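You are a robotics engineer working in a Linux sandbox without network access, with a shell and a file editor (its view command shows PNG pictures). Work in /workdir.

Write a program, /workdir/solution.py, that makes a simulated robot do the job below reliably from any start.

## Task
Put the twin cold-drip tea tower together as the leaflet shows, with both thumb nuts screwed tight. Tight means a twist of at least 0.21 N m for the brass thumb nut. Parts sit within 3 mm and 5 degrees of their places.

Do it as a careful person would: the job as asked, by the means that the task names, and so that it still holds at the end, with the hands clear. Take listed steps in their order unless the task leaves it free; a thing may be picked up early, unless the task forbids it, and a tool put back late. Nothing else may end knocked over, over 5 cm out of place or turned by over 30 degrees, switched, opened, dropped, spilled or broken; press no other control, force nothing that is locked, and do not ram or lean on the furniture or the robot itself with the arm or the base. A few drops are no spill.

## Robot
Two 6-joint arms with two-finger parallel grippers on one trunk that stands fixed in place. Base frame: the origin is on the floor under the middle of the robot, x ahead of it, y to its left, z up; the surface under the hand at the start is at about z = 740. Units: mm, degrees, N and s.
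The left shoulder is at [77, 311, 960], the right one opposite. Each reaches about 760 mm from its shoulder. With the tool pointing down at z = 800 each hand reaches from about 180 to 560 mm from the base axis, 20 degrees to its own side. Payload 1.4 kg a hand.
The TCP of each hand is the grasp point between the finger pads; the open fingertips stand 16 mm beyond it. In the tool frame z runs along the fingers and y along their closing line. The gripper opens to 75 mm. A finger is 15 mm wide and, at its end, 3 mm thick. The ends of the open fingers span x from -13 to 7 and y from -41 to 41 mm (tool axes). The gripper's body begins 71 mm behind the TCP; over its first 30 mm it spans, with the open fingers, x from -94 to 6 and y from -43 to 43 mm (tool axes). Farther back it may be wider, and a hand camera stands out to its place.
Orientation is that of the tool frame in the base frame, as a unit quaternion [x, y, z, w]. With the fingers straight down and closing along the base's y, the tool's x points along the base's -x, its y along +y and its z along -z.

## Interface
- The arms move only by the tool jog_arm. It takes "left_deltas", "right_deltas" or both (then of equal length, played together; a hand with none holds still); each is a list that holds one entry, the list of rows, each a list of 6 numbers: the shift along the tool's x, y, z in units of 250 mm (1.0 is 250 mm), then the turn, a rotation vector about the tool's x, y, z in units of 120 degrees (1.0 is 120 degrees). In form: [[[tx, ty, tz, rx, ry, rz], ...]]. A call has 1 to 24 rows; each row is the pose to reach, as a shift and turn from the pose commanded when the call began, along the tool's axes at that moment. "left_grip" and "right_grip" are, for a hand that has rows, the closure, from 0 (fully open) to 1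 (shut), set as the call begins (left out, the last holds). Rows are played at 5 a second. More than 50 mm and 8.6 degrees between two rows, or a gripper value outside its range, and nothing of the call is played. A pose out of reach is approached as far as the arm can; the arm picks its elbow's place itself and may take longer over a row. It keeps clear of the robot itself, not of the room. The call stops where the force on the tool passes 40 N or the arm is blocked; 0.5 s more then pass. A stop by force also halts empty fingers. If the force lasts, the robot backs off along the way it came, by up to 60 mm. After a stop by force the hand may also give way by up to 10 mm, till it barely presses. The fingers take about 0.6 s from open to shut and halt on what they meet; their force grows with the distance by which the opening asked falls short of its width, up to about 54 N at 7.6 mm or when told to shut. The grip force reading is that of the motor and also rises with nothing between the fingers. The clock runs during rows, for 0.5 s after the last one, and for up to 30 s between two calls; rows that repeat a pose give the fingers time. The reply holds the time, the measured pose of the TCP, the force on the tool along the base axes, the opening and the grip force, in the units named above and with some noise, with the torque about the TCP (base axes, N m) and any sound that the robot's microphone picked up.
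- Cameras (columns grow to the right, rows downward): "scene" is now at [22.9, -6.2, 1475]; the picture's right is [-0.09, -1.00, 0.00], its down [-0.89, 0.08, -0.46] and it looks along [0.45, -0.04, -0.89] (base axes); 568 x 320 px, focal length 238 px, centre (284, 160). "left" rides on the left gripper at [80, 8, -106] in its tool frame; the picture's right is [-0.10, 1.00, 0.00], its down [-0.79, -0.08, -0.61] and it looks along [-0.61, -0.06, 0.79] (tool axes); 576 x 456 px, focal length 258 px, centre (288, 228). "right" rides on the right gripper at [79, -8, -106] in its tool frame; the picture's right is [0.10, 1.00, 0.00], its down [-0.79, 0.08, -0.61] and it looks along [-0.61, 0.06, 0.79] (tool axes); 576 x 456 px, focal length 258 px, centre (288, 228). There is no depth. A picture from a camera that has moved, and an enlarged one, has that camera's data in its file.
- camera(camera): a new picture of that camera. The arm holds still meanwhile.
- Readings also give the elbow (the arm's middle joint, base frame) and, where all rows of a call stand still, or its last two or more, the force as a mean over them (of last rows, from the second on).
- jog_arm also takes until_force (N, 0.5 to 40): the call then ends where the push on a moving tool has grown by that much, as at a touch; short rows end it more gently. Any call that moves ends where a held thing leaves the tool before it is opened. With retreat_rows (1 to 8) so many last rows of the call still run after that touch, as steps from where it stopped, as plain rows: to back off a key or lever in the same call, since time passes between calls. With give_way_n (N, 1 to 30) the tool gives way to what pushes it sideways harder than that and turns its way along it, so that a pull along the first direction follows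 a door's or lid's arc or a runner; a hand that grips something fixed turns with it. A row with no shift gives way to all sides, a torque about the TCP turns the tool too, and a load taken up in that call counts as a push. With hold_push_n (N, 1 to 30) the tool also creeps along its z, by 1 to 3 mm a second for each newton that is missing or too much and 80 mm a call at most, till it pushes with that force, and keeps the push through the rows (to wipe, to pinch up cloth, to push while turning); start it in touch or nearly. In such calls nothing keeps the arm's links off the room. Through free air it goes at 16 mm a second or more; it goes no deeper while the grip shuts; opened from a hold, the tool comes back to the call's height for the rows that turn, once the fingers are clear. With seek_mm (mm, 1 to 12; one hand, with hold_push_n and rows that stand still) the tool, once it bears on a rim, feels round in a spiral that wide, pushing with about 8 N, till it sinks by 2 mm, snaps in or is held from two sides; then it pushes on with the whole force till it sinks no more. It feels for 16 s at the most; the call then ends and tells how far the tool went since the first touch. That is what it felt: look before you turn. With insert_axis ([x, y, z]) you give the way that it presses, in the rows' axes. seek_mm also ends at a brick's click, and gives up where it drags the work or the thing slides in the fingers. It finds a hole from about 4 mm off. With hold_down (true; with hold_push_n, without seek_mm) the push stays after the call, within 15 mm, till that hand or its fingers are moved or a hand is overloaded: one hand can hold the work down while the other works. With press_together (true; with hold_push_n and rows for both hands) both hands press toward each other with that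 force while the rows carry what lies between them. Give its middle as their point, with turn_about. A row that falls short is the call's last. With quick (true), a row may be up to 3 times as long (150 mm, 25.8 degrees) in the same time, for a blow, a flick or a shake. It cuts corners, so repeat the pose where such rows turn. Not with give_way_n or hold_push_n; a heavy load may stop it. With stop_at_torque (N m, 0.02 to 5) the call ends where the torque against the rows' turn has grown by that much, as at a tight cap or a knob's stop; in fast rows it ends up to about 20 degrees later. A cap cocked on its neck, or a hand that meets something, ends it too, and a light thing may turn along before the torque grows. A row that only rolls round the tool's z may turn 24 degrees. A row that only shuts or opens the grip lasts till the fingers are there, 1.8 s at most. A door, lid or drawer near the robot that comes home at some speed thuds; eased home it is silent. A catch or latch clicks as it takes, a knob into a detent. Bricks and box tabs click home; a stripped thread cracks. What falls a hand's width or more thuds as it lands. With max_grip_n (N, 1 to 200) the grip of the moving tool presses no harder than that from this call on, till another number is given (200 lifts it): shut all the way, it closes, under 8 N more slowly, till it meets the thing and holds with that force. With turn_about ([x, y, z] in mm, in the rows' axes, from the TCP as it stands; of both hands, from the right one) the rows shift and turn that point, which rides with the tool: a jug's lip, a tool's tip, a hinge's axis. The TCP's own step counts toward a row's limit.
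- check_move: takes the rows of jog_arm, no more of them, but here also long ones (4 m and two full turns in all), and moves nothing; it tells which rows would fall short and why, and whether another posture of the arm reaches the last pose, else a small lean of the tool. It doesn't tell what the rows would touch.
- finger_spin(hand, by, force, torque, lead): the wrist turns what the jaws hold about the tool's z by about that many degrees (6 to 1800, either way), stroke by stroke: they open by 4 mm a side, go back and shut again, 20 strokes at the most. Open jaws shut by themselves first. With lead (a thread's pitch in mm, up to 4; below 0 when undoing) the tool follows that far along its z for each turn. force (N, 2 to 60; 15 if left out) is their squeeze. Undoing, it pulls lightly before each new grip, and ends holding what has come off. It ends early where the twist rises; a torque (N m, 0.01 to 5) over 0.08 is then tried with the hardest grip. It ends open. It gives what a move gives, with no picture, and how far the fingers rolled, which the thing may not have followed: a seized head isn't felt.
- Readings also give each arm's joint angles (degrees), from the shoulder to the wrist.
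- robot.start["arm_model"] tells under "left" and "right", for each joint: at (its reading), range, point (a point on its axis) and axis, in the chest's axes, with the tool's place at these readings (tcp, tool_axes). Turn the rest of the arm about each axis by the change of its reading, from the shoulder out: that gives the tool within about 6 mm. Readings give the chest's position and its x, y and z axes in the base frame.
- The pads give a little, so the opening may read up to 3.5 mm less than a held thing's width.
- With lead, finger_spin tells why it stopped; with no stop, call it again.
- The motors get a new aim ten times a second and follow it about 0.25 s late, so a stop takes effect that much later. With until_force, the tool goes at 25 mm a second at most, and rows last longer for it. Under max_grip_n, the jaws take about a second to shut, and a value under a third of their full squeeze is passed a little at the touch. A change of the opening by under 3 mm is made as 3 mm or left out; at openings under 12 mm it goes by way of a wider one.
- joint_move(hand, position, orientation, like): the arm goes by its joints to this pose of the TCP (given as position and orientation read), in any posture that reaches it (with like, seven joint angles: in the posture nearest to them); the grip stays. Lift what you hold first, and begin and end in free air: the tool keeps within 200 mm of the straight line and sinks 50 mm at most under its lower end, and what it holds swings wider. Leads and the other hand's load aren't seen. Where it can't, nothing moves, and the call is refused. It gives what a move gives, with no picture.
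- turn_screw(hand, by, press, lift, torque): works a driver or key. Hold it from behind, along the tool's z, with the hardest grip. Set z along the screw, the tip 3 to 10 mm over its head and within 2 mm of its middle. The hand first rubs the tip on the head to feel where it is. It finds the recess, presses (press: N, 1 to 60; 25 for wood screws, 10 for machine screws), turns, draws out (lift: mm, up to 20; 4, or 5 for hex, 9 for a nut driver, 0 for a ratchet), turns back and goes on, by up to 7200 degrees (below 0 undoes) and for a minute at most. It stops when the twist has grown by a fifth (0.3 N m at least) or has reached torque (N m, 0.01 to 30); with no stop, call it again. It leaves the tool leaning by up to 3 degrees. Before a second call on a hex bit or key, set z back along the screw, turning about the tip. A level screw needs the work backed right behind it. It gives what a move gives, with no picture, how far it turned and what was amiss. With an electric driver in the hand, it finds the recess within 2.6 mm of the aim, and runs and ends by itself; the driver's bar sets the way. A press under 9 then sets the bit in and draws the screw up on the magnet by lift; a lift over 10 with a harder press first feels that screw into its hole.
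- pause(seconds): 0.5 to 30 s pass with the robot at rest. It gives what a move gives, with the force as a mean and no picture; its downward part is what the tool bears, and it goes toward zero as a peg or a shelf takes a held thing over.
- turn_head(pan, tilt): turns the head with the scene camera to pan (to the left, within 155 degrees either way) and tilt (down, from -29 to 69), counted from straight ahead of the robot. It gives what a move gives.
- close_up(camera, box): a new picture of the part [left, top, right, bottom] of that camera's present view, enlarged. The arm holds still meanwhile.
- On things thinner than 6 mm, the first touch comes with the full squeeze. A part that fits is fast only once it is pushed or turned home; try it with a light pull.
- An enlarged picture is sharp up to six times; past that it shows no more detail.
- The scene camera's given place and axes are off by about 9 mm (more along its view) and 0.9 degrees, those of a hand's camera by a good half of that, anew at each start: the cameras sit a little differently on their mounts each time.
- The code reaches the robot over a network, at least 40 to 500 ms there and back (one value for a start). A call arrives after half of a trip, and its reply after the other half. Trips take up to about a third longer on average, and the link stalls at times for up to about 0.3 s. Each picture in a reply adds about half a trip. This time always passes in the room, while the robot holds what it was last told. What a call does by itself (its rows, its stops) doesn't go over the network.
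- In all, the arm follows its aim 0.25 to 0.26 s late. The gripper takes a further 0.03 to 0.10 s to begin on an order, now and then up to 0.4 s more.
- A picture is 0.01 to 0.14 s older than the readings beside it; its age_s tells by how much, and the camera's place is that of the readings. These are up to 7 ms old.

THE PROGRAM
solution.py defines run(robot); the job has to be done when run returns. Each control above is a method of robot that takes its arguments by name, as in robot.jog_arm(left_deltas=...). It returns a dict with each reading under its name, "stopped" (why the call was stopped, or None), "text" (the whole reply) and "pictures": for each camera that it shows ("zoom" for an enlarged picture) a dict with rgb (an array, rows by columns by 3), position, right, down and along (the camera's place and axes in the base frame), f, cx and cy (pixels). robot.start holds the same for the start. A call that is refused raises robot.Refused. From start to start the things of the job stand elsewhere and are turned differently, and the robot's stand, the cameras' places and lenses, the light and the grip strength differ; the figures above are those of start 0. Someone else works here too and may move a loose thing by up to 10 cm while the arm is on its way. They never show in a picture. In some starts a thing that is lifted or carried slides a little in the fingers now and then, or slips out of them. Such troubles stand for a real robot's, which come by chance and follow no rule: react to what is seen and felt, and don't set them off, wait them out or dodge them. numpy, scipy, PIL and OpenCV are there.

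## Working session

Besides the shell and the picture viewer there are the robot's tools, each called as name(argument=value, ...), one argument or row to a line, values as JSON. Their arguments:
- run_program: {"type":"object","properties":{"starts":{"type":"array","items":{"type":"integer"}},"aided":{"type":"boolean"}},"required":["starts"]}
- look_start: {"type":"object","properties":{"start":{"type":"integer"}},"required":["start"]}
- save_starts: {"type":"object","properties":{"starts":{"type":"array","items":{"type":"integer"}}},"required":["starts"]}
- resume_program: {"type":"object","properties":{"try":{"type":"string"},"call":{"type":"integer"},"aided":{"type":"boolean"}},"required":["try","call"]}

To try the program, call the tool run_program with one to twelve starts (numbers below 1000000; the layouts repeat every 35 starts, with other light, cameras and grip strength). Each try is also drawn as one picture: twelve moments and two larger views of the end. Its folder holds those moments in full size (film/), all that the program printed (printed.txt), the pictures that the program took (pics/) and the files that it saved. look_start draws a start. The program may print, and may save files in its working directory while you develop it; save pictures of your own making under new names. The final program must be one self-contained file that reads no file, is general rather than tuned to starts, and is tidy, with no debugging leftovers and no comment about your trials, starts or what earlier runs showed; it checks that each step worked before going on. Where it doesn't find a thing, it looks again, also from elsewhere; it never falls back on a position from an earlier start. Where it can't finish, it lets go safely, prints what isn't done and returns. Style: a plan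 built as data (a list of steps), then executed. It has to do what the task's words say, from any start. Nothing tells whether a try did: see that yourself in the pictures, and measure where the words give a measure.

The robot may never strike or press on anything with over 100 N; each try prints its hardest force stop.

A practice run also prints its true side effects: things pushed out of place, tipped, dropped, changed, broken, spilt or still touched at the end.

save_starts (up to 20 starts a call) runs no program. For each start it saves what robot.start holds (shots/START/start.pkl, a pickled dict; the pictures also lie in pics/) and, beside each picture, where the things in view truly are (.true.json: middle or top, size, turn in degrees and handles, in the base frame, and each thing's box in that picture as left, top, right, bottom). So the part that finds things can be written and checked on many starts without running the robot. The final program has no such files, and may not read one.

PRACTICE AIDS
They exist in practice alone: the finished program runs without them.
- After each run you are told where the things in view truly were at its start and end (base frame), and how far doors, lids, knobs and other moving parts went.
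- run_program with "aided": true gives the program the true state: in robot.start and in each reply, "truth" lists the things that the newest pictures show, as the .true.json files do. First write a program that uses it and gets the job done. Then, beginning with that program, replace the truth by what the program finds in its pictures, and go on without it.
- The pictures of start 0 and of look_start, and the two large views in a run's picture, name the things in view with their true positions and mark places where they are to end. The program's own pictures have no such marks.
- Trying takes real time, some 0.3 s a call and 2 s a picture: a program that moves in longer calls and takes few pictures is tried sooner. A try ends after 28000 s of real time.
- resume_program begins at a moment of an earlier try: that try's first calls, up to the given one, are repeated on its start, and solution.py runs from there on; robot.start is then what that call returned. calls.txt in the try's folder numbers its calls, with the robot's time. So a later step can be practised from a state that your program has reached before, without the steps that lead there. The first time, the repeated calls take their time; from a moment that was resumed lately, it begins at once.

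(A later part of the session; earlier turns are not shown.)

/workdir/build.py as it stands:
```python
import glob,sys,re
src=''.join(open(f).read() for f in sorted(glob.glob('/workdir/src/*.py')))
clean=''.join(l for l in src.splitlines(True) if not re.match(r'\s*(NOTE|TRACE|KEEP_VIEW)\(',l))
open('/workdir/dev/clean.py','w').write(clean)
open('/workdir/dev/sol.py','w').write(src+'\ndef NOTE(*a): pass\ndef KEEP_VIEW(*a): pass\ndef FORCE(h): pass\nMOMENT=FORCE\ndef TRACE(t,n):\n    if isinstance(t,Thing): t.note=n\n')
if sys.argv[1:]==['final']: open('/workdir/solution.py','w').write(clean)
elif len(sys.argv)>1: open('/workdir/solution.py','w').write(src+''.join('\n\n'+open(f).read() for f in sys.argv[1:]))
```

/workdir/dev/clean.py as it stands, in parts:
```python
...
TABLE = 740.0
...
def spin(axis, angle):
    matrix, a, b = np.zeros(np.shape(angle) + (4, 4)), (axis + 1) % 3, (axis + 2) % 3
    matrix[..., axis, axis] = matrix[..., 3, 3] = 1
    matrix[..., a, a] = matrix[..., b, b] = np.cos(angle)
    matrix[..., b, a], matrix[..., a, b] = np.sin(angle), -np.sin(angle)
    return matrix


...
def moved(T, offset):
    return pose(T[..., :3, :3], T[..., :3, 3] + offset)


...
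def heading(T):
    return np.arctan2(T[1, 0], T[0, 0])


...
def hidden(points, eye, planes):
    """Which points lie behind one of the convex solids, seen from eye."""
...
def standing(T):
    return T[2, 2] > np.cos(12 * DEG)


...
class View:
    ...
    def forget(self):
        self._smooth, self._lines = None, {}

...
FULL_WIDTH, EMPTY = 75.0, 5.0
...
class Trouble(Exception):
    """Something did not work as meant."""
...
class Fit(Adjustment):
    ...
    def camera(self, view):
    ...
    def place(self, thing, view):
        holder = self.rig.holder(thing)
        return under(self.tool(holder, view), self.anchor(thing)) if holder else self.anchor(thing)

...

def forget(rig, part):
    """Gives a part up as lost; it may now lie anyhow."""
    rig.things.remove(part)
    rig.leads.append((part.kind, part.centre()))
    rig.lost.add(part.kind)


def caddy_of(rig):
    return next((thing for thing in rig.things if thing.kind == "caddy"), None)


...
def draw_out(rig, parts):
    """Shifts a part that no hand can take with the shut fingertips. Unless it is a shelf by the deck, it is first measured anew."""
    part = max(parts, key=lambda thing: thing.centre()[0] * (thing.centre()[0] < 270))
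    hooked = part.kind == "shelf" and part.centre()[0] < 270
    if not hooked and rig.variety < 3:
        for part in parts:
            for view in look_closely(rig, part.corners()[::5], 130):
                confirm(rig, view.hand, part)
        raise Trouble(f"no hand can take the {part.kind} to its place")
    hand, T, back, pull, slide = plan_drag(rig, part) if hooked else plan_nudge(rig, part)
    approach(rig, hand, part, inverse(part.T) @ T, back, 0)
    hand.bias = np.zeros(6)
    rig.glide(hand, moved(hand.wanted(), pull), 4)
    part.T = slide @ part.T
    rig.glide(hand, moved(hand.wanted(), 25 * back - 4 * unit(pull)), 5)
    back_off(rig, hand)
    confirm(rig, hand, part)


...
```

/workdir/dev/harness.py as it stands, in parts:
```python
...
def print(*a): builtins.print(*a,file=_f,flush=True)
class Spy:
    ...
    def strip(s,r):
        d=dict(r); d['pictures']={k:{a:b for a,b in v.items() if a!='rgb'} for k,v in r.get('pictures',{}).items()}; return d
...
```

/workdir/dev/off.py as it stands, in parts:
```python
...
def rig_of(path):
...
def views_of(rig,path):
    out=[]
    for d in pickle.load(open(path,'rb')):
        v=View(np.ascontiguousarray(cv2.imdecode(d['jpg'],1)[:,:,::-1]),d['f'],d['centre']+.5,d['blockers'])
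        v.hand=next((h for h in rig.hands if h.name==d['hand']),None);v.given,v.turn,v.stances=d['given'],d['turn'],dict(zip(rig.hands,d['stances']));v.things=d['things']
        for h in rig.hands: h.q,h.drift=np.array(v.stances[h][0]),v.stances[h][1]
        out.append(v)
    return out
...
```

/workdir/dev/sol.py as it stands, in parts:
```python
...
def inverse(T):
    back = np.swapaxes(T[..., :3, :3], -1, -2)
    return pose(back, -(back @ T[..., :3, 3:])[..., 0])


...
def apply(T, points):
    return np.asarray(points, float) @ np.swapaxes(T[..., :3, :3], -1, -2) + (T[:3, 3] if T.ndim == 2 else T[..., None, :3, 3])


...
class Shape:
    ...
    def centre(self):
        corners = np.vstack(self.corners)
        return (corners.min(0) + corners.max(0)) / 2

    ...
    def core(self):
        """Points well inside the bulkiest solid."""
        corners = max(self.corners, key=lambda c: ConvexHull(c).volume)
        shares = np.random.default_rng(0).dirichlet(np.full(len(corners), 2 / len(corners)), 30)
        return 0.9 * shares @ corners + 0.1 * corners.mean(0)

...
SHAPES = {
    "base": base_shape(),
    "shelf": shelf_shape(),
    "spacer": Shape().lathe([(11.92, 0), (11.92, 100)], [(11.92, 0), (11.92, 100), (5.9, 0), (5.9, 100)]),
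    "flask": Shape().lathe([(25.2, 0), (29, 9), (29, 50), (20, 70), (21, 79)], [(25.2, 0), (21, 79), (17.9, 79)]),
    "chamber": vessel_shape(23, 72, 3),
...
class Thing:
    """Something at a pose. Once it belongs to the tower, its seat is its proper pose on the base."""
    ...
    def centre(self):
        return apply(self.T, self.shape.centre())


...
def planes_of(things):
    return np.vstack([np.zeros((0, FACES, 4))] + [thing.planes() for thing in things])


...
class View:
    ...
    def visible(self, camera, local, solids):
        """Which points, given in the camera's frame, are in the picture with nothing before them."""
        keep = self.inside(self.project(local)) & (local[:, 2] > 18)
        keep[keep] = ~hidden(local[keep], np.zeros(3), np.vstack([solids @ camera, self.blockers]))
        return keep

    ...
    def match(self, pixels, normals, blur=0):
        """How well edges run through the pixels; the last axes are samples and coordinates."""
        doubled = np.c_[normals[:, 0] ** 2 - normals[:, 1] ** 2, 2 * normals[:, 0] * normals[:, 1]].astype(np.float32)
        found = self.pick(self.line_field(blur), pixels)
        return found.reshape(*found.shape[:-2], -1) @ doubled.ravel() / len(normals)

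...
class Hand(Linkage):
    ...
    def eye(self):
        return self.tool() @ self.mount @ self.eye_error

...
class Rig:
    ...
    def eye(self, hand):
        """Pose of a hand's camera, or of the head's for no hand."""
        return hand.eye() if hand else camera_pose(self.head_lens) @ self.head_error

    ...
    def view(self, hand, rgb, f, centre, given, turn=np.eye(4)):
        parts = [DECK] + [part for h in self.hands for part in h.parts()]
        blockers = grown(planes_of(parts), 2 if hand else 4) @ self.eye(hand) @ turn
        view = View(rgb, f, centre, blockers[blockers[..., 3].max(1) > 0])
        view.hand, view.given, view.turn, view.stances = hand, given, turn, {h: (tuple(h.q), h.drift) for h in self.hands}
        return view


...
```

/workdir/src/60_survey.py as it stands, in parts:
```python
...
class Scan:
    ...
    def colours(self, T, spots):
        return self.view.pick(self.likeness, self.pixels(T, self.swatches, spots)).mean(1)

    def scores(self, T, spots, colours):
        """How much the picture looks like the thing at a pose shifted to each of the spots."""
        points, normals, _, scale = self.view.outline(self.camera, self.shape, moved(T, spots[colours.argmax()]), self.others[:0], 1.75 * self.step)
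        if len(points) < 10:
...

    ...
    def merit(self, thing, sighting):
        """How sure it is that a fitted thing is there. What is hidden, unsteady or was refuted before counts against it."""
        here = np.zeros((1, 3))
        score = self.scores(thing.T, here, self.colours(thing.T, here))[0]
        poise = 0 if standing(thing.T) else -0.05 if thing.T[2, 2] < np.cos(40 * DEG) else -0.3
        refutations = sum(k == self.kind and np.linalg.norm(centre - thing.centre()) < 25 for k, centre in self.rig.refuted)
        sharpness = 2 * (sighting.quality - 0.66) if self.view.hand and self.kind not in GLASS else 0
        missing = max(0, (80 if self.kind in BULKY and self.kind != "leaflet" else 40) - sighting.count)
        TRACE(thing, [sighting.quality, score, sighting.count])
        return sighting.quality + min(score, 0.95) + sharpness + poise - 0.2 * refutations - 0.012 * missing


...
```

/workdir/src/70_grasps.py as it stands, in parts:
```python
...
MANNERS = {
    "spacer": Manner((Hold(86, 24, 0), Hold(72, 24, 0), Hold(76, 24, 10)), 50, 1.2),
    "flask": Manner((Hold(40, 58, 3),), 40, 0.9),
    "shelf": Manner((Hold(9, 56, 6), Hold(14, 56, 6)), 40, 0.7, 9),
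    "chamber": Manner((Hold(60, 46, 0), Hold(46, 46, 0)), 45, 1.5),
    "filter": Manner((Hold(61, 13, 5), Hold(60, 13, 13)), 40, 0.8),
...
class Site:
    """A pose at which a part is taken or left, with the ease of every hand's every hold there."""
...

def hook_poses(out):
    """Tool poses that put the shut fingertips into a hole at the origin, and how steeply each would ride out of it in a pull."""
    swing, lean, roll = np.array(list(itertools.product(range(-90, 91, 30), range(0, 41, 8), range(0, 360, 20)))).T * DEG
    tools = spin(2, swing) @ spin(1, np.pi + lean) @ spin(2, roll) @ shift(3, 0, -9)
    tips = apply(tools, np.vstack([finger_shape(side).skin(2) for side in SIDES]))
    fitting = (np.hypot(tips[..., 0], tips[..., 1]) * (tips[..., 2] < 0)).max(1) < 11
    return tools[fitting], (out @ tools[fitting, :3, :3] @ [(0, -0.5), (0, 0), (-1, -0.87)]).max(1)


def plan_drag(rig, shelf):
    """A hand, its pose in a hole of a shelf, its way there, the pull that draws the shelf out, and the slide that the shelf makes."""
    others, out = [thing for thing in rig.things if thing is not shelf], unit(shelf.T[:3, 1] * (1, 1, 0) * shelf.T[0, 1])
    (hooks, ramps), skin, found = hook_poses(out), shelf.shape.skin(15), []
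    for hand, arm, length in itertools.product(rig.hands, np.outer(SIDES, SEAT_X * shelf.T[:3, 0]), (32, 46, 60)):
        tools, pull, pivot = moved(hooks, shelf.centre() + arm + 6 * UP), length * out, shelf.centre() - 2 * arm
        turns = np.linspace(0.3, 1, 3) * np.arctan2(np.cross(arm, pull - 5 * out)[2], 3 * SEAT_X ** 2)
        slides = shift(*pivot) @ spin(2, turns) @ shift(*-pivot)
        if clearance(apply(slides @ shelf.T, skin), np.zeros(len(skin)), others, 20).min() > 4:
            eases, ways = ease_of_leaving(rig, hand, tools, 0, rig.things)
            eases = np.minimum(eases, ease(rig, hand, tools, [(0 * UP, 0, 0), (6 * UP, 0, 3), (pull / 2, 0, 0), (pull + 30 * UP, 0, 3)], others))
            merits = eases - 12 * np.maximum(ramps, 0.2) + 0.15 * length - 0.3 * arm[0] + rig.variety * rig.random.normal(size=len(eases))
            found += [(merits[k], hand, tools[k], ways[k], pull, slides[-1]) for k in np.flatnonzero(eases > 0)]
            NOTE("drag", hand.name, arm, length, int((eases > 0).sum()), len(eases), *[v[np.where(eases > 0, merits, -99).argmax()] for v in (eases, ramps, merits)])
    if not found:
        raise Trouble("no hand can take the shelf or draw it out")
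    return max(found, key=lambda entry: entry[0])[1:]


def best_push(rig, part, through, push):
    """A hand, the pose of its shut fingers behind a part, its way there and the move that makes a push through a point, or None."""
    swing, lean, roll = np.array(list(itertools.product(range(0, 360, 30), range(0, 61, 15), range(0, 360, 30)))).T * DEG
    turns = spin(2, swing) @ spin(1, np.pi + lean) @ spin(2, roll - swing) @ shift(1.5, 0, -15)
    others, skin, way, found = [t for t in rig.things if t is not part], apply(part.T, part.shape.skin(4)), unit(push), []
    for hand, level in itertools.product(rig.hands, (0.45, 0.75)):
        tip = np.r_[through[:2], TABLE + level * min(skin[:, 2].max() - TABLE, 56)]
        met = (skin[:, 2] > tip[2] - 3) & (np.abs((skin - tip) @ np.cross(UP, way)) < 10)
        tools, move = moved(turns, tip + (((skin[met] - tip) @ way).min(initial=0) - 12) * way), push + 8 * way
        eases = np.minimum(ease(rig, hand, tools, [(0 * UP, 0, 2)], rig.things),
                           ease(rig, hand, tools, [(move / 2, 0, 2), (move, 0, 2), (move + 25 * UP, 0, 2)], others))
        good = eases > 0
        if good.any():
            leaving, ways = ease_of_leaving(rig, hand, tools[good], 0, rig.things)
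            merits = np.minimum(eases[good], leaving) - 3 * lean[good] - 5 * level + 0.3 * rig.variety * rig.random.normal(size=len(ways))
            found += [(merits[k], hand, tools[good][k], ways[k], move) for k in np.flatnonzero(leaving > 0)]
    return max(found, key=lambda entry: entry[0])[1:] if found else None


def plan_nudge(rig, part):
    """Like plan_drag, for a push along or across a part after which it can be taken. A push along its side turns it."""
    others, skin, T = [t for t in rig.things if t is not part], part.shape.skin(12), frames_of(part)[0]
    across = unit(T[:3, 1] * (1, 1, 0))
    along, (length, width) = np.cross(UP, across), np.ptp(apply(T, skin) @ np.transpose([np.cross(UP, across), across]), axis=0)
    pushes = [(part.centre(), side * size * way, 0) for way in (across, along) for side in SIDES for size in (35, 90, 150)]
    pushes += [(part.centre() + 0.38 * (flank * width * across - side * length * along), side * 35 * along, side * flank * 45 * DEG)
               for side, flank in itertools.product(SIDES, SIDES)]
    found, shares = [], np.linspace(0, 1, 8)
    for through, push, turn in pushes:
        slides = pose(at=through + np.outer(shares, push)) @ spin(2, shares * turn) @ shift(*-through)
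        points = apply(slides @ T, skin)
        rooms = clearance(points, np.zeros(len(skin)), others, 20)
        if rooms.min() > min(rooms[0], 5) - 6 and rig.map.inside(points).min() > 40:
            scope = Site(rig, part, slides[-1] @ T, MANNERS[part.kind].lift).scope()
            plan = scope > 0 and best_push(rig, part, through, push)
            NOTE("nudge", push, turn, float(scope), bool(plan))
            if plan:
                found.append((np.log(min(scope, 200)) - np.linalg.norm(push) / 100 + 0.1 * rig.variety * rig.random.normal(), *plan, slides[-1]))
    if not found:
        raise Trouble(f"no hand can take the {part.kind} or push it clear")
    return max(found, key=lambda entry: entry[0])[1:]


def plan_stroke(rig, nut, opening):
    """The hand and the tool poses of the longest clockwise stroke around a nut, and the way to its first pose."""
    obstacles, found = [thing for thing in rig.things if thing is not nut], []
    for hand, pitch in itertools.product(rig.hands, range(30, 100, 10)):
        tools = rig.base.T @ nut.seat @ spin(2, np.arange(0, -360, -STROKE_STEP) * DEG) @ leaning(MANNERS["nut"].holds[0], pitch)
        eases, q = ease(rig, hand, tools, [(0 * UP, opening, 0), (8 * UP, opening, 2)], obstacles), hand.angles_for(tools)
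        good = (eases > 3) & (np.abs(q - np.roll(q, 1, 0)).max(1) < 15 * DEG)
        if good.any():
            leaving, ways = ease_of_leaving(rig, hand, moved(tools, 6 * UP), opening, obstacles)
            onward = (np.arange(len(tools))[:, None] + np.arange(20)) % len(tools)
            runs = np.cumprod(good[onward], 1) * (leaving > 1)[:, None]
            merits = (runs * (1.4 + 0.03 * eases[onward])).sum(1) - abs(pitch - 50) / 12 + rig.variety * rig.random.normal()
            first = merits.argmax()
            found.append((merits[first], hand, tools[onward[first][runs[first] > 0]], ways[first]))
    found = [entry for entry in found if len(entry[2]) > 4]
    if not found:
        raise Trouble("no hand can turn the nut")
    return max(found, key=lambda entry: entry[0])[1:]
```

```bash
cd /workdir; python3 - <<'E'
import sys;sys.path[:0]=['dev'];from ed import sub
sub('60_survey.py','''        here = np.zeros((1, 3))
        score = self.scores(thing.T, here, self.colours(thing.T, here))[0]
''','''        here = np.zeros((1, 3))
        score = min(self.scores(thing.T, here, self.colours(thing.T, here))[0], 0.95)
        if self.kind in self.rig.lost:
            score *= self.view.visible(self.camera, apply(self.back @ thing.T, self.shape.core()), self.others).mean() ** 0.5
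''',"return sighting.quality + min(score, 0.95) + sharpness","return sighting.quality + score + sharpness")
E
python3 build.py; cat > dev/t_ghost.py <<'E'
from off import *
import re
for run in sys.argv[1:]:
    L=open(run+'/out.txt').read().split('\n');done=set()
    for i,l in enumerate(L):
        m=re.match(r'\s+#(\d+) (found|lead) (\w+) \[(\S+) (\S+) (\S+)\] (\S+) (\[.*\]|None) (\S+)',l)
        if not m or int(m[1])<90: continue
        n,kind,c=int(m[1]),m[3],np.array([float(m[k]) for k in(4,5,6)])
        ps=glob.glob(run+'/v/%04d_map.pkl'%n)+glob.glob(run+'/v/%04d_search.pkl'%n)
        cks=[p for p in sorted(glob.glob(run+'/ck_*.pkl')) if int(p[-8:-4])<=n]
        if not ps or not cks: continue
        rig=rig_of(cks[-1]);v=views_of(rig,ps[0])[0]
        things=[Thing(SHAPES[k],T,k) for k,T,_ in v.things];me=[t for t in things if t.kind==kind and np.linalg.norm(t.centre()-c)<2]
        if not me: print(run[5:],l.strip()[:90]);continue
        others=planes_of(t for t in things if t is not me[0]);cam=rig.eye(v.hand)@v.turn
        share=v.visible(cam,apply(inverse(cam)@me[0].T,me[0].shape.core()),others).mean()
        nxt=next((x.strip() for x in L[i+1:] if 'confirm '+kind[:2] in x),'')
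        print(run[5:],l.strip()[:90],'hand' if v.hand else 'head','share %.2f'%share,'|',nxt[:50])
E
cd dev; export OPENBLAS_NUM_THREADS=1; python3 t_ghost.py ../runs/03[3-9]* 2>&1 | sed 's#../runs/##' | grep -v " lead " | cut -c1-190
```

```text
ns/033_start175 #394 found chamber [719.69 -437.53 767.26] 57.04 [0.66 0.79 179] 1.41 hand share 1.00 | #421 confirm ch:0.70/283 | ch:0.00/0
ns/033_start175 #675 found shelf [220.83 267.9 763.34] 1.36 [0.95 0.93 117] 1.88 head share 0.93 | #694 confirm sh:0.95/104 | sh:0.91/240
ns/033_start175 #688 found tank [335.22 -352.18 770.59] 92.35 [0.65 0.96 227] 1.35 hand share 1.00 | 
ns/033_start177 #400 found shelf [184.81 317.63 754.48] 1.68 [0.95 0.97 41] 1.44 head share 0.00 | #549 confirm sh:0.94/45 | sh:0.88/113
ns/033_start177 #400 found filter [201.2 -122.85 773.3] 0.32 [0.91 0.57 28] 1.34 head share 0.20 | #403 confirm fi:0.64/157 | fi:0.88/52
ns/033_start179 #643 found filter [302.63 -93.54 773.32] 0.27 [0.89 0.78 56] 1.67 head share 1.00 | #647 confirm fi:0.88/196 | fi:0.78/129
ns/033_start180 #943 found caddy [499.92 247.57 780] 0.00 [0.63 0.67 142] 1.31 head share 0.53 | 
ns/033_start188 #524 found tank [310.14 -378.1 768.37] 90.28 [0.65 0.82 112] 1.42 head share 1.00 | #955 confirm ta:0.64/290 | ta:0.70/109
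ns/033_start190 #965 found caddy [281.89 -454.59 780] 0.00 [0.51 1.25 256] 1.46 head share 1.00 | 
ns/033_start190 #967 found needle [438.11 -11.89 787.49] 0.32 [0.87 0.61 15] 1.59 hand share 0.03 | 
ns/033_start190 #977 found caddy [151.78 -96.13 780] 0.00 [0.75 1.05 160] 1.89 hand share 0.47 | 
ns/033_start190 #987 found caddy [151.89 -138.39 780] 0.00 [0.55 1.03 165] 1.28 hand share 0.83 | 
ns/033_start190 #1005 found caddy [152.93 -85.4 780] 0.00 [0.53 1.23 162] 1.23 hand share 0.60 | 
ns/033_start190 #1027 found caddy [155.69 26.19 780] 0.00 [0.6 0.96 218] 1.43 hand share 0.80 | 
ns/033_start190 #1037 found caddy [154.07 -225.49 780] 0.00 [0.63 1.18 171] 1.53 hand share 0.83 | 
ns/033_start190 #1048 found caddy [287.48 -448.49 780] 0.00 [0.58 0.96 247] 1.38 hand share 0.97 | 
ns/033_start190 #1084 found caddy [286.05 -451.06 780] 0.00 [0.54 1.42 140] 1.24 hand share 0.43 | 
ns/033_start190 #1094 found caddy [151.57 -122.63 780] 0.00 [0.63 1.01 194] 1.53 hand share 0.50 | 
ns/033_start190 #1130 found caddy [295.19 -458.15 780] 0.00 [0.65 1.4 188] 1.58 hand share 0.80 | 
ns/033_start203 #309 found shelf [127.52 -174.79 755.1] 10.24 [0.93 1.14 67] 2.26 hand share 0.03 | #313 confirm sh:0.93/209 | sh:0.89/139
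ns/033_start208 #919 found caddy [210.37 522.98 780] 0.00 [0.55 0.79 156] 1.34 head share 0.57 | 
ns/033_start208 #949 found caddy [243.51 555.96 780] 0.00 [0.69 1.03 96] 1.64 head share 0.80 | 
ns/033_start208 #956 found needle [157.52 170.05 746.28] 86.39 [0.68 0.99 34] 1.55 hand share 0.00 | 
ns/034_start175 #221 found shelf [311.27 274.63 759.69] 0.46 [0.92 1.01 179] 1.87 head share 1.00 | #225 confirm sh:0.96/183 | sh:0.83/135
ns/034_start175 #306 found chamber [627.93 -433.52 765.9] 90.16 [0.68 0.7 68] 1.33 head share 1.00 | #309 confirm ch:0.72/321 | ch:0.65/103
ns/034_start175 #917 found tank [342.97 -352.45 767.85] 90.24 [0.7 0.75 111] 1.20 head share 1.00 | #921 confirm ta:0.53/269 | ta:0.62/174
ns/034_start188 #522 found tank [306.18 -376.51 768.92] 90.26 [0.67 0.83 112] 1.46 head share 1.00 | #781 confirm ta:0.65/291 | ta:0.65/122
ns/034_start203 #850 found tank [277.98 -275.12 769.27] 89.68 [0.81 0.83 105] 1.59 head share 1.00 | #853 confirm ta:0.72/273 | ta:0.78/186
ns/034_start211 #273 found tank [319.23 160.54 769.48] 89.28 [0.72 0.95 107] 1.62 head share 1.00 | #858 confirm ta:0.65/294 | ta:0.53/206
ns/034_start231 #408 found filter [189.93 -86.18 773.36] 0.15 [0.87 0.66 68] 1.74 hand share 1.00 | #457 confirm fi:0.64/69 | fi:0.30/79
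ns/034_start231 #425 found filter [189.91 -85.76 773.31] 0.25 [0.85 0.52 87] 1.35 hand share 1.00 | #457 confirm fi:0.64/69 | fi:0.30/79
ns/034_start231 #442 found filter [342.03 -101.35 887.85] 85.20 [0.76 0.42 68] 1.31 hand share 0.93 | #457 confirm fi:0.64/69 | fi:0.30/79
ns/034_start231 #471 found filter [186.44 -88.31 773.28] 0.86 [0.78 0.86 93] 1.29 hand share 1.00 | 
ns/034_start231 #494 found filter [184.01 -108.87 753.56] 102.05 [0.69 0.81 81] 1.52 hand share 1.00 | 
ns/034_start233 #768 found tank [706.23 -350.29 768.26] 90.42 [0.75 0.95 86] 1.65 head share 1.00 | #771 confirm ta:0.66/301 | ta:0.00/10
ns/034_start236 #1009 found caddy [457.2 275.7 780] 0.00 [0.66 1.31 267] 1.61 head share 0.97 | 
ns/035_start254 #859 found lid [356.78 -163.49 749.47] 0.08 [0.9 1.02 53] 1.85 head share 1.00 | #863 confirm li:0.90/120 | li:0.00/0
ns/035_start256 #435 found chamber [631.65 -364.15 762.11] 90.15 [0.59 0.98 168] 1.49 hand share 1.00 | #440 confirm ch:0.68/261 | ch:0.67/161
ns/035_start257 #266 found chamber [356.71 -561.44 768.56] 50.43 [0.67 0.69 79] 1.30 head share 1.00 | #269 confirm ch:0.80/296 | ch:0.65/146
ns/035_start259 #772 found tank [493.84 -232.74 779.04] 47.69 [0.64 1.17 220] 1.54 hand share 1.00 | #778 confirm ta:0.60/295 | ta:0.54/46
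ns/035_start267 #715 found tank [527.43 -6.78 777.54] 42.80 [0.53 0.81 98] 1.29 head share 1.00 | #718 confirm ta:0.52/280 | ta:0.73/104
ns/035_start267 #788 found tank [488.88 -55.06 768.98] 90.34 [0.68 0.82 190] 1.45 hand share 1.00 | #793 confirm ta:0.61/275 | ta:0.75/28
ns/035_start267 #811 found tank [462.1 -70.36 768.34] 90.21 [0.79 0.88 210] 1.62 hand share 1.00 | #816 confirm ta:0.63/316 | ta:0.80/30
ns/037_start285 #304 found chamber [349.21 -242.86 775.7] 0.60 [0.67 0.93 85] 1.60 head share 1.00 | #308 confirm ch:0.88/201 | ch:0.62/29
ns/037_start285 #378 found lid [312.47 -536.47 749.47] 0.14 [0.82 0.92 46] 1.74 head share 1.00 | #930 confirm li:0.90/136 | li:0.00/0
ns/037_start300 #894 found lid [388.3 -615.12 749.49] 0.23 [0.82 1.01 43] 1.77 head share 1.00 | #897 confirm li:0.90/138 | li:0.00/0
ns/037_start305 #781 found tank [542.83 -261.76 768.43] 91.36 [0.66 0.91 92] 1.51 head share 1.00 | #784 confirm ta:0.77/224 | ta:0.56/186
ns/039_start352 #326 found chamber [475.15 -324.48 767.08] 51.33 [0.69 0.7 78] 1.34 head share 1.00 | #329 confirm ch:0.54/266 | ch:0.51/182
ns/039_start354 #247 found shelf [313.3 412.9 755.55] 19.55 [0.96 1.03 226] 2.21 hand share 1.00 | #252 confirm sh:0.90/64 | sh:0.95/156
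ns/039_start361 #624 found nut [606.95 -154.27 754.7] 89.87 [0.99 0.82 14] 1.45 head share 0.00 | #627 confirm nu:0.24/140 | nu:1.00/20
ns/039_start361 #634 found nut [606.94 -154.27 754.7] 89.86 [0.99 0.81 14] 1.24 head share 0.00 | #637 confirm nu:0.24/145 | nu:1.00/20
ns/039_start361 #647 found nut [521.42 -77.71 777.21] 86.81 [0.78 0.63 46] 1.59 hand share 0.80 | 
ns/039_start363 #617 found tank [302.78 -383.06 767.02] 90.65 [0.66 0.82 111] 1.43 head share 1.00 | #801 confirm ta:0.60/290 | ta:0.68/108
ns/039_start371 #92 found filter [193.94 -153.76 773.39] 0.27 [0.84 0.68 103] 1.89 hand share 1.00 | #345 confirm fi:0.86/199 | fi:0.84/98
ns/039_start376 #191 found flask [254.7 -400.66 779.58] 0.89 [0.83 0.91 59] 1.74 head share 1.00 | #194 confirm fl:0.79/204 | fl:0.89/56
ns/039_start396 #845 found tank [365.97 157.39 769.51] 89.64 [0.66 0.84 112] 1.46 head share 1.00 | #849 confirm ta:0.68/297 | ta:0.00/0
```

```bash
cd /workdir; sed -n '/^class Thing/,/^def planes_of/p' src/20_shapes.py; sed -n '/^def hidden/,/^$/p' src/20_shapes.py;  sed -n '/^def standing/,/^$/p' src/*.py; cat dev/final.py; sed -n '/^SHAPES/,/^BULKY/p' src/20_shapes.py | head -60
```

```text
class Thing:
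    """Something at a pose. Once it belongs to the tower, its seat is its proper pose on the base."""

    def __init__(self, shape, T, kind=None):
        self.shape, self.T, self.kind, self.seat = shape, T, kind, None

    def planes(self):
        return self.shape.planes_at(self.T)

    def corners(self):
        return apply(self.T, np.vstack(self.shape.corners))

    def centre(self):
        return apply(self.T, self.shape.centre())


def standing(T):
    return T[2, 2] > np.cos(12 * DEG)


def planes_of(things):
def hidden(points, eye, planes):
    """Which points lie behind one of the convex solids, seen from eye."""
    if not len(planes) or not len(points):
        return np.zeros(len(points), bool)
    if len(points) > 2000:
        return np.concatenate([hidden(chunk, eye, planes) for chunk in np.array_split(points, len(points) // 1000)])
    at_eye = (planes[..., :3] @ eye + planes[..., 3]).astype(np.float32)
    at_point = (planes[..., :3] @ points.T + planes[..., 3:]).astype(np.float32)
    near = ~((at_eye > 0) & (at_point.min(2) > 0)).any(1)
    at_eye, at_point = at_eye[near][..., None], at_point[near]
    rise = at_eye - at_point
    crossing = -at_point / np.where(np.abs(rise) < 1e-6, 1e-6, rise)
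    enters = np.where(rise <= -1e-6, crossing, 0).max(1)
    leaves = np.where(rise > -1e-6, crossing, 1).min(1)
    return (np.maximum(enters, 0) < np.minimum(leaves, 1)).any(0)

def standing(T):
    return T[2, 2] > np.cos(12 * DEG)

import sys,re,numpy as np,glob
SEATS={'spacer':[(112,812),(112,924)],'flask':[(45,796)],'shelf':[(0,868),(0,980)],'chamber':[(45,890)],'filter':[(45,913)],'nut':[(112,994)],'tank':[(45,1012)],'lid':[(45,1060)],'needle':[(45,1040)]}
for run in sorted(sys.argv[1:]):
    L=[]
    for l in open(run+'/truth.txt'):
        m=re.match(r'#(\d+) (.*) \[(.*)\] (\S+) (\S+)',l)
        if m: L.append((int(m[1]),m[2].split()[-1],np.array(eval(m[3])),float(m[4]) if m[4]!='None' else 0,float(m[5]) if m[5]!='None' else 0))
    B=[e for e in L if e[1]=='base']
    if not B: print(run,'no base');continue
    b=B[-1];a=np.radians(b[3]);R=np.array([[np.cos(a),np.sin(a)],[-np.sin(a),np.cos(a)]])
    if R[0,0]>0: R=-R
    o=[]
    for k,S in SEATS.items():
        w=[]
        for x,z in S:
            for s in ((-1,1) if x else (1,)):
                c=[(R@(e[2][:2]-b[2][:2])-(s*x,0),e[2][2]-z,e[4]) for e in L if e[1]==k]
                c=[e for e in c if np.hypot(*e[0])<12 and abs(e[1])<14]
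                w.append('%.1f/%d%s'%(np.hypot(*c[-1][0]),c[-1][1],'/t%d'%c[-1][2] if c[-1][2]>1 else '') if c else '-')
        o.append(k[:2]+' '+' '.join(w))
    print(run[5:],'base moved %.0f'%np.linalg.norm(B[0][2]-b[2]),'|',' | '.join(o))
SHAPES = {
    "base": base_shape(),
    "shelf": shelf_shape(),
    "spacer": Shape().lathe([(11.92, 0), (11.92, 100)], [(11.92, 0), (11.92, 100), (5.9, 0), (5.9, 100)]),
    "flask": Shape().lathe([(25.2, 0), (29, 9), (29, 50), (20, 70), (21, 79)], [(25.2, 0), (21, 79), (17.9, 79)]),
    "chamber": vessel_shape(23, 72, 3),
    "tank": vessel_shape(28, 92, 2),
    "filter": Shape().lathe([(18.5, 1.4), (18.5, 5), (2, 5), (2, 52), (6.45, 52), (6.45, 66.5), (5, 68)],
                            [(18.5, 1.4), (18.5, 5), (6.45, 52), (5, 68)]),
    "lid": Shape().lathe([(24.5, 0), (24.5, 6.5), (28.5, 6.5), (28.5, 19)], [(28.5, 6.5), (28.5, 19), (5.4, 19)]),
    "nut": Shape().lathe([(14.7, 0), (14.7, 16)], [(14.7, 0), (14.7, 16), (4.1, 0), (4.1, 16)]),
    "needle": Shape().lathe([(2, 0), (2, 77), (8.8, 77), (8.8, 93), (7.3, 95)], [(8.8, 77), (7.3, 95)]),
    "caddy": caddy_shape(),
    "rack": Shape().box((-148, 148), (-35, 35), (0, 28)),
    "leaflet": leaflet_shape(),
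}
# The things that are not round, and the headings in degrees at which they are looked for.
BULKY = {"base": (0, 180), "shelf": (0, 180), "rack": (0, 180), "caddy": (-180, 0), "leaflet": (-130, -50)}
```

```bash
cd /workdir; python3 - <<'E'
import sys;sys.path[:0]=['dev'];from ed import sub
sub('60_survey.py','''            score *= self.view.visible(self.camera, apply(self.back @ thing.T, self.shape.core()), self.others).mean() ** 0.5
''','''            score *= np.sqrt(1 - hidden(apply(thing.T, self.shape.core()), self.camera[:3, 3], self.others).mean())
''')
sub('20_shapes.py','''        self.shape, self.T, self.kind, self.seat = shape, T, kind, None
''','''        self.shape, self.T, self.kind, self.seat, self.second_looks = shape, T, kind, None, 0
''')
sub('65_calibration.py','''def caddy_of(rig):''','''def refute(rig, part):
    """Gives a part up as lost, and makes it harder to be found in the same place."""
    forget(rig, part)
    rig.refuted.append((part.kind, part.centre()))


def caddy_of(rig):''')
sub('80_skills.py','''        forget(rig, part)
        rig.refuted.append((part.kind, part.centre()))
        raise Trouble(f"the {part.kind} is not where it was")''','''        refute(rig, part)
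        raise Trouble(f"the {part.kind} is not where it was")''',
'''    if not hooked and rig.variety < 3:
        for part in parts:
            for view''','''    if not hooked and part.second_looks < 2:
        for part in parts:
            part.second_looks += 1
            for view''',
'''    hand, T, back, pull, slide = plan_drag(rig, part) if hooked else plan_nudge(rig, part)
''','''    plan = plan_drag(rig, part) if hooked else plan_nudge(rig, part)
    if not plan:
        refute(rig, part)
        raise Trouble(f"no hand can take the {part.kind} or shift it")
    hand, T, back, pull, slide = plan
''',
'''        forget(rig, part)
        rig.refuted += [(part.kind, part.centre())] * int(width < EMPTY)
''','''        (refute if width < EMPTY else forget)(rig, part)
''')
sub('70_grasps.py','''    if not found:
        raise Trouble("no hand can take the shelf or draw it out")
    return max(found, key=lambda entry: entry[0])[1:]
''','''    return best_of(found)
''','''    return max(found, key=lambda entry: entry[0])[1:] if found else None
''','''    return best_of(found)
''','''    if not found:
        raise Trouble(f"no hand can take the {part.kind} or push it clear")
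    return max(found, key=lambda entry: entry[0])[1:]
''','''    return best_of(found)
''','''        raise Trouble("no hand can turn the nut")
    return max(found, key=lambda entry: entry[0])[1:]
''','''        raise Trouble("no hand can turn the nut")
    return best_of(found)
''','''def hook_poses(out):''','''def best_of(found):
    """The rest of the entry that begins with the highest merit, or None."""
    return max(found, key=lambda entry: entry[0])[1:] if found else None


def hook_poses(out):''',
'''the pull that draws the shelf out, and the slide that the shelf makes."""''','''the pull that draws the shelf out, and the shelf's slide, or None."""''',
'''            scope = Site(rig, part, slides[-1] @ T, MANNERS[part.kind].lift).scope()
''','''            end = slides[-1] @ T
            if part.kind == "shelf" and not standing(T):
                end = moved(spin(2, heading(end)), (*end[:2, 3], TABLE))
            scope = Site(rig, part, end, MANNERS[part.kind].lift).scope()
''','''*plan, slides[-1]))
    return''','''*plan, end @ inverse(T)))
    return''')
E
python3 build.py; python3 dev/undef.py dev/clean.py | head; python3 dev/final.py runs/03[3-9]* | cut -c1-230
```

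```text
unused angles in steps
unused frames in points
unused local in clearance
unused marks in rows_along
unused shape in resting_poses
unused lift in resting_poses
unused own in likeness
unused white in likeness
unused leeways in likeness
unused seen in locate
033_start175 base moved 2 | sp 0.8/0 1.0/0 0.8/0 1.3/0 | fl 0.5/0 0.5/0 | sh 0.0/0 0.0/0 | ch 1.0/0 0.5/0 | fi 2.0/0 1.2/0 | nu - - | ta - - | li - - | ne - -
033_start176 base moved 1 | sp 0.9/0 0.9/0 0.9/0 0.9/0 | fl 2.3/0 1.6/0 | sh 0.0/0 0.0/0 | ch 1.4/0 0.5/0 | fi 2.4/0 1.6/0 | nu - - | ta 1.4/0 - | li - 2.6/0 | ne 1.9/0 -
033_start177 base moved 0 | sp 0.8/0 0.8/0 0.8/0 0.8/0 | fl 2.0/0 1.2/0 | sh 0.0/0 1.0/9 | ch 0.9/0 0.2/0 | fi 1.2/0 0.8/0/t2 | nu - - | ta - - | li - - | ne - -
033_start179 base moved 1 | sp 1.3/0 0.2/0 1.3/0 1.3/0 | fl 1.7/0 1.5/0 | sh 1.4/0 1.0/8 | ch 1.7/0 0.8/0 | fi 2.7/0 0.6/0 | nu - - | ta - - | li - - | ne - -
033_start180 base moved 0 | sp 0.1/0 0.1/0 0.9/0 0.1/0 | fl 1.1/0 1.6/0 | sh 1.0/0 0.0/0 | ch 1.1/0 1.1/0 | fi 0.4/0 1.4/0 | nu - - | ta - 1.4/0 | li - 1.8/0 | ne 0.4/0 -
033_start181 base moved 0 | sp 1.4/0 1.2/0 1.8/0 1.8/0 | fl 1.7/0 0.7/0 | sh 0.0/0 1.0/0 | ch 1.7/0 0.3/0 | fi 1.7/0 1.6/0 | nu - - | ta - 1.1/0 | li - 0.3/0 | ne 0.3/0 -
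033_start188 base moved 0 | sp 0.5/0 0.5/0 1.5/0 0.5/0 | fl 1.6/0 1.2/0 | sh 1.0/0 1.4/0 | ch 0.3/0 0.7/0 | fi 0.7/0 1.7/0 | nu - - | ta - 1.2/0 | li - 0.3/0 | ne 1.0/0 -
033_start190 base moved 0 | sp 1.0/0 0.0/0 1.0/0 0.0/0 | fl 1.4/0 1.4/0 | sh 0.0/0 1.0/0 | ch 1.4/0 1.0/0 | fi 1.4/0 1.0/0 | nu - - | ta 1.0/0 - | li 1.4/0 - | ne - 2.0/0
033_start191 base moved 1 | sp 1.3/0 0.5/0 0.7/0 0.5/0 | fl 0.8/0 0.7/0 | sh 0.0/0 0.0/0 | ch 0.4/0 0.4/0 | fi 0.7/0 0.4/0 | nu - - | ta - 1.5/0 | li 0.8/0 - | ne 1.3/0 -
033_start203 base moved 55 | sp 1.8/0 1.1/0 - - | fl 0.2/0 1.2/0 | sh 1.4/12/t3 2.0/2 | ch - - | fi - - | nu - - | ta - - | li - - | ne - -
033_start207 base moved 0 | sp 1.3/0 1.1/0 1.3/0 1.1/0 | fl 1.1/0 1.1/0 | sh 1.0/0 0.0/0 | ch 1.8/0 1.2/0 | fi 1.8/0 0.4/0 | nu - - | ta - 1.1/0 | li 2.7/0 - | ne 2.7/0 -
033_start208 base moved 0 | sp 0.4/0 0.7/0 0.7/0 0.7/0 | fl 0.8/0 1.5/0 | sh 0.0/0 0.0/0 | ch 1.7/0 0.8/0 | fi 0.8/0 0.8/0 | nu - - | ta - 0.6/0 | li - 7.4/11/t24 | ne 0.6/0 -
034_start175 base moved 1 | sp 1.0/0 0.2/0 1.0/0 0.8/0 | fl 1.5/0 1.0/0 | sh 0.0/0 1.4/0 | ch 1.5/0 0.5/0 | fi 0.5/0 0.5/0 | nu - - | ta 0.5/0 - | li 0.5/0 - | ne 0.5/0 -
034_start177 base moved 1 | sp 1.1/0 0.8/0 0.8/0 0.4/0 | fl 2.2/0 1.2/0 | sh 1.0/0 1.0/0 | ch 0.9/0 1.2/0 | fi 1.9/0 2.1/0 | nu - - | ta - 1.2/0 | li - 0.2/0 | ne - 0.2/0
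034_start179 base moved 0 | sp 0.2/0 0.2/0 0.2/13 0.2/11 | fl 2.2/0 1.4/0 | sh - - | ch - - | fi - - | nu - - | ta - - | li - - | ne - -
034_start188 base moved 0 | sp 0.5/0 0.5/0 0.5/0 1.1/0 | fl 0.3/0 1.2/0 | sh 1.4/0 0.0/0 | ch 1.6/0 1.2/0 | fi 0.3/0 1.2/0 | nu - - | ta - 1.0/0 | li - 0.7/0 | ne 2.0/0 -
034_start190 base moved 0 | sp 1.0/0 0.0/0 0.0/0 1.0/0 | fl 1.0/0 2.0/0 | sh 0.0/0 0.0/0 | ch 1.0/0 0.0/0 | fi 1.0/0 1.0/0 | nu - - | ta - 1.0/0 | li - 2.2/0 | ne 1.4/0 -
034_start203 base moved 1 | sp 0.5/0 1.0/0 0.5/0 1.0/0 | fl 0.6/0 0.9/0 | sh 0.0/0 0.0/0 | ch 1.6/0 1.5/0 | fi 0.6/0 2.4/0 | nu - - | ta - 1.6/0 | li - 1.5/0 | ne - 1.5/0
034_start208 base moved 1 | sp 0.4/0 1.4/0 1.1/0 1.4/0 | fl 0.8/0 0.6/0 | sh 0.0/0 1.0/0 | ch 0.6/0 1.7/0 | fi 1.4/0 2.6/0 | nu - - | ta - 1.6/0 | li - 1.7/0 | ne 1.5/0 -
034_start211 base moved 1 | sp 0.9/0 0.9/0 1.1/0 0.9/0 | fl 1.9/0 0.6/0 | sh 0.0/0 0.0/0 | ch 0.8/0 0.8/0 | fi 0.5/0 1.0/0 | nu - - | ta - 1.0/0 | li - 1.0/0 | ne 1.9/0 -
034_start231 base moved 0 | sp 0.0/0 0.0/0 1.0/13 0.0/9 | fl 1.2/0 0.2/0 | sh 0.0/0 0.0/10 | ch 0.2/0 1.0/0 | fi - 1.3/0 | nu - - | ta - - | li - - | ne - -
034_start233 base moved 0 | sp 1.5/0 0.6/0 0.6/0 0.6/0 | fl 0.2/0 1.6/0 | sh 1.0/0 0.0/0 | ch 2.1/0 0.9/0 | fi 2.8/0 2.9/0 | nu - - | ta 1.2/0 - | li - 1.9/0 | ne 0.8/0 -
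034_start236 base moved 0 | sp 0.5/0 0.9/0 0.5/0 0.9/0 | fl 1.1/0 0.9/0 | sh 0.0/0 0.0/0 | ch 0.7/0 0.7/0 | fi 1.1/0 2.3/0 | nu - - | ta - 1.2/0 | li - 2.3/0 | ne 1.3/0 -
034_start239 base moved 0 | sp 1.0/0 1.0/0 0.0/0 1.0/0 | fl 1.6/0 2.0/0 | sh 1.0/0 0.0/0 | ch 0.8/0 1.0/0 | fi 0.8/0 1.0/0 | nu - - | ta - 1.0/0 | li 2.0/0 - | ne 1.3/0 -
035_start252 base moved 1 | sp 1.1/0 1.1/0 0.1/0 1.1/0 | fl 1.1/0 1.1/0 | sh 1.0/0 0.0/0 | ch 1.7/0 1.2/0 | fi 1.7/0 2.1/0 | nu - - | ta 1.1/0 - | li - 1.4/0 | ne 1.6/0 -
035_start253 base moved 0 | sp 0.0/0 0.0/0 1.0/0 0.0/0 | fl 0.0/0 1.0/0 | sh 1.0/0 0.0/0 | ch 1.0/0 1.0/0 | fi 0.0/0 1.4/0 | nu - - | ta 1.0/0 - | li - 2.0/0 | ne - 2.0/0
035_start254 base moved 1 | sp 1.2/0 0.8/0 1.2/0 0.8/0 | fl 1.0/0 1.3/0 | sh 1.4/0 1.0/0 | ch 0.2/0 1.0/0 | fi 2.4/0 0.8/0 | nu - - | ta 1.2/0 - | li - 2.1/0 | ne - 2.1/0
035_start255 base moved 0 | sp 0.2/0 1.2/0 0.2/0 0.2/0 | fl 1.9/0 2.3/0 | sh 0.0/0 1.0/0 | ch 1.4/0 0.9/0 | fi 1.1/0 1.9/0 | nu - - | ta - 1.4/0 | li - 0.2/0 | ne 2.1/0 -
035_start256 base moved 0 | sp 0.9/0 0.9/0 0.2/8 0.9/10 | fl 0.6/0 1.6/0 | sh 0.0/0 1.0/3 | ch 1.6/0 - | fi - - | nu - - | ta - - | li - - | ne - -
035_start257 base moved 0 | sp 0.9/0 0.2/0 0.2/0 0.2/0 | fl 1.1/0 1.4/0 | sh 1.0/0 1.0/0 | ch 0.4/0 0.6/0 | fi 1.1/0 1.4/0 | nu - - | ta - 1.0/0 | li 1.0/0 - | ne 1.0/0 -
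035_start259 base moved 0 | sp 0.0/0 1.0/0 1.0/0 0.0/0 | fl 0.0/0 2.0/0 | sh 1.0/0 1.0/0 | ch 1.0/0 0.0/0 | fi 1.4/0 1.0/0 | nu - - | ta 0.0/0 - | li 1.4/0 - | ne - 2.2/0
035_start262 base moved 0 | sp 0.2/0 0.2/0 0.9/0 0.2/0 | fl 1.1/0 1.1/0 | sh 0.0/0 1.0/0 | ch 1.1/0 1.1/0 | fi 1.0/0 1.6/0 | nu - - | ta - 1.6/0 | li 1.1/0 - | ne 1.2/0 -
035_start264 base moved 1 | sp 0.8/0 0.8/0 0.8/0 1.6/0 | fl 0.8/0 1.3/0 | sh 0.0/0 0.0/0 | ch 0.8/0 1.0/0 | fi 1.3/0 2.3/0 | nu - - | ta 0.8/0 - | li - 0.8/0 | ne 2.1/0 -
035_start265 base moved 0 | sp 1.3/0 0.3/0 - - | fl 0.2/0 1.2/0 | sh - - | ch - - | fi - - | nu - - | ta - - | li - - | ne - -
035_start267 base moved 0 | sp 0.0/0 0.0/0 1.5/0 1.0/0 | fl 1.6/0 1.0/0 | sh 1.0/0 1.0/0 | ch 0.8/0 1.0/0 | fi 0.8/0 0.2/0 | nu - - | ta 1.6/0 - | li 0.8/0 - | ne 2.0/0 -
035_start276 base moved 0 | sp 1.0/0 0.0/0 1.0/0 0.0/0 | fl 2.0/0 1.0/0 | sh 1.0/0 1.0/0 | ch 1.8/0 1.0/0 | fi 1.3/0 0.2/0 | nu - - | ta 1.8/0 - | li 2.8/0 - | ne 1.8/0 -
036_start256 base moved 0 | sp 1.2/0 0.9/0 - - | fl 0.6/0 1.6/0 | sh 1.0/0 - | ch 1.6/0 0.6/0 | fi - - | nu - - | ta - - | li - - | ne - -
037_start283 base moved 0 | sp 0.6/0 0.5/0 0.5/0 0.5/0 | fl 0.4/0 1.4/0 | sh 0.0/0 0.0/0 | ch 1.4/0 0.4/0 | fi 2.4/0 1.7/0 | nu - - | ta 1.4/0 - | li - 1.1/0 | ne - 1.1/0
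037_start284 base moved 0 | sp 1.0/0 1.0/0 1.0/0 1.0/0 | fl 1.7/0 2.4/0 | sh 0.0/0 1.4/0 | ch 0.8/0 0.6/0 | fi 0.8/0 0.8/0 | nu - - | ta - 0.8/1/t2 | li 0.6/0 - | ne 1.5/0 -
037_start285 base moved 0 | sp 0.1/0 0.1/0 0.1/0 0.1/0 | fl 1.1/0 1.7/0 | sh 1.0/0 0.0/0 | ch 1.6/0 1.8/0 | fi 0.6/0 1.8/0 | nu - - | ta - 1.4/0 | li 0.6/0 - | ne 0.6/0 -
037_start291 base moved 0 | sp 1.2/0 0.9/0 1.2/12 - | fl 1.2/0 1.1/0 | sh - - | ch - - | fi - - | nu - - | ta - - | li - - | ne - -
037_start298 base moved 1 | sp 1.2/0 1.0/0 1.2/0 0.6/0 | fl 2.1/0 0.9/0 | sh 1.4/0 1.0/0 | ch 1.1/0 0.9/0 | fi 1.5/0 0.9/0 | nu - - | ta 1.1/0 0.1/0 | li - 1.0/0 | ne 1.1/0 -
037_start300 base moved 1 | sp 0.8/0 0.6/0 0.8/0 0.8/0 | fl 2.0/0 1.5/0 | sh 1.0/0 0.0/0 | ch 0.2/0 2.0/0 | fi 2.1/0 1.4/0 | nu - - | ta 0.8/0 0.2/0 | li - 0.2/0 | ne 1.6/0 -
037_start301 base moved 0 | sp 1.0/0 0.0/0 0.0/0 0.0/0 | fl 2.2/0 1.2/0 | sh 0.0/0 1.0/0 | ch 1.0/0 1.2/0 | fi 0.2/0 2.4/0 | nu - - | ta - 0.2/0 | li 1.0/0 - | ne - 0.8/1
037_start304 base moved 0 | sp 0.5/0 0.9/0 0.5/0 0.5/0 | fl 1.1/0 1.4/0 | sh 0.0/0 1.0/0 | ch 0.9/0 1.4/0 | fi 2.2/0 1.2/0 | nu - - | ta 0.9/0 1.2/0 | li 0.7/0 - | ne 0.7/0 -
037_start305 base moved 0 | sp 0.6/0 0.6/0 0.6/0 0.6/0 | fl 1.4/0 1.1/0 | sh 1.0/0 1.4/0 | ch 1.6/0 0.2/0 | fi 1.1/0 1.2/0 | nu - - | ta - 0.8/0 | li 0.2/0 - | ne 0.2/0 -
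037_start306 base moved 0 | sp 0.5/0 0.9/0 0.5/0 0.9/0 | fl 0.9/0 0.4/0 | sh 1.0/0 0.0/0 | ch 0.9/0 1.2/0 | fi 1.8/0 2.2/0 | nu - - | ta - 1.2/0 | li 1.8/0 - | ne 1.1/0 -
037_start310 base moved 0 | sp 1.0/0 1.0/0 0.0/0 0.0/0 | fl 1.0/0 1.0/0 | sh 0.0/0 1.0/0 | ch 1.4/0 1.4/0 | fi 1.4/0 1.4/0 | nu - - | ta - 2.0/0 | li 1.0/0 - | ne 1.0/0 -
037_start314 base moved 0 | sp 0.9/0 0.9/0 0.9/0 1.9/0 | fl 2.0/0 1.1/0 | sh 0.0/0 1.4/0 | ch 1.0/0 1.7/0 | fi 2.0/0 1.1/0 | nu - - | ta 2.5/0 - | li - 1.4/1 | ne - 2.5/0
039_start351 base moved 0 | sp 1.6/0 1.1/0 1.6/0 1.1/0 | fl 1.6/0 0.6/0 | sh 1.4/0 1.0/0 | ch 0.8/0 1.4/0 | fi 1.6/0 0.5/0 | nu - - | ta - 0.6/0 | li - 0.5/0 | ne 1.6/0 -
039_start352 base moved 2 | sp 0.9/0 0.9/0 1.6/0 0.4/0 | fl 0.8/0 0.8/0 | sh 0.0/0 0.0/0 | ch 0.7/0 0.6/0 | fi 0.7/0 2.5/0 | nu - - | ta - 0.8/0 | li - 1.7/0 | ne 0.7/0 -
039_start354 base moved 0 | sp 0.2/0 0.2/0 0.2/0 1.0/0 | fl 1.7/0 0.6/0 | sh 1.0/0 1.0/6 | ch 0.8/0 2.0/0 | fi 1.7/0 1.5/0 | nu - - | ta - - | li - - | ne - -
039_start356 base moved 0 | sp 0.4/0 1.2/0 0.4/0 1.2/0 | fl 1.9/0 1.1/0 | sh 1.0/0 0.0/0 | ch 0.7/0 0.3/0 | fi 0.7/0 1.1/0 | nu - - | ta 1.3/0 - | li 1.1/0 - | ne - 3.2/0
039_start361 base moved 0 | sp 1.2/0 0.9/0 1.2/0 0.9/0 | fl 0.4/0 0.6/0 | sh 1.0/0 0.0/0 | ch 1.4/0 0.4/0 | fi 0.4/0 1.4/0 | nu - - | ta - - | li - - | ne - -
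039_start363 base moved 0 | sp 0.5/0 0.5/0 1.1/0 0.5/0 | fl 1.1/0 0.7/0 | sh 0.0/0 0.0/0 | ch 1.0/0 0.3/0 | fi 1.6/0 0.3/0 | nu - - | ta - 1.3/0 | li 1.0/0 - | ne - 1.7/0
039_start366 base moved 0 | sp 0.5/0 0.7/0 0.5/0 0.5/0 | fl 1.3/0 1.0/0 | sh 1.0/0 1.0/0 | ch 1.0/0 1.3/0 | fi 0.7/0 0.4/0 | nu - - | ta 0.7/0 1.0/0 | li 1.3/0 - | ne - 1.5/0
039_start370 base moved 1 | sp 1.7/0 1.5/0 1.7/0 1.3/0 | fl 2.2/0 1.2/0 | sh 1.0/0 1.4/0 | ch 2.2/0 2.0/0 | fi 2.0/0 2.3/0 | nu - - | ta - 1.5/0 | li - 1.2/0 | ne 1.0/0 -
039_start371 base moved 0 | sp 0.0/0 0.0/0 0.0/0 0.0/0 | fl 0.2/0 1.2/0 | sh 1.0/0 0.0/0 | ch 1.0/0 0.2/0 | fi 0.8/0 1.2/0 | nu - - | ta - 0.8/0 | li 0.8/0 - | ne 1.3/0 -
039_start376 base moved 0 | sp 0.5/0 0.6/0 0.5/0 0.9/0 | fl 0.4/0 1.3/0 | sh 1.0/0 1.4/0 | ch 1.1/0 0.4/0 | fi 0.9/0 0.7/0 | nu - - | ta - 2.3/0 | li - 1.4/0 | ne 0.4/0 -
039_start378 base moved 1 | sp 0.5/0 1.0/0 0.5/0 1.0/0 | fl 0.9/0 1.7/0 | sh 1.4/0 0.0/0 | ch 0.6/0 0.7/0 | fi 0.9/0 1.5/0 | nu - - | ta - 0.7/0 | li - 0.9/0 | ne 0.7/0 -
039_start396 base moved 0 | sp 2.0/0 0.9/0 2.0/0 1.9/0 | fl 2.5/0 0.4/0 | sh 1.0/0 0.0/0 | ch 1.6/0 1.2/0 | fi 3.5/0 2.2/0 | nu - - | ta 1.2/0 - | li - 1.0/0 | ne 3.4/0 -
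```

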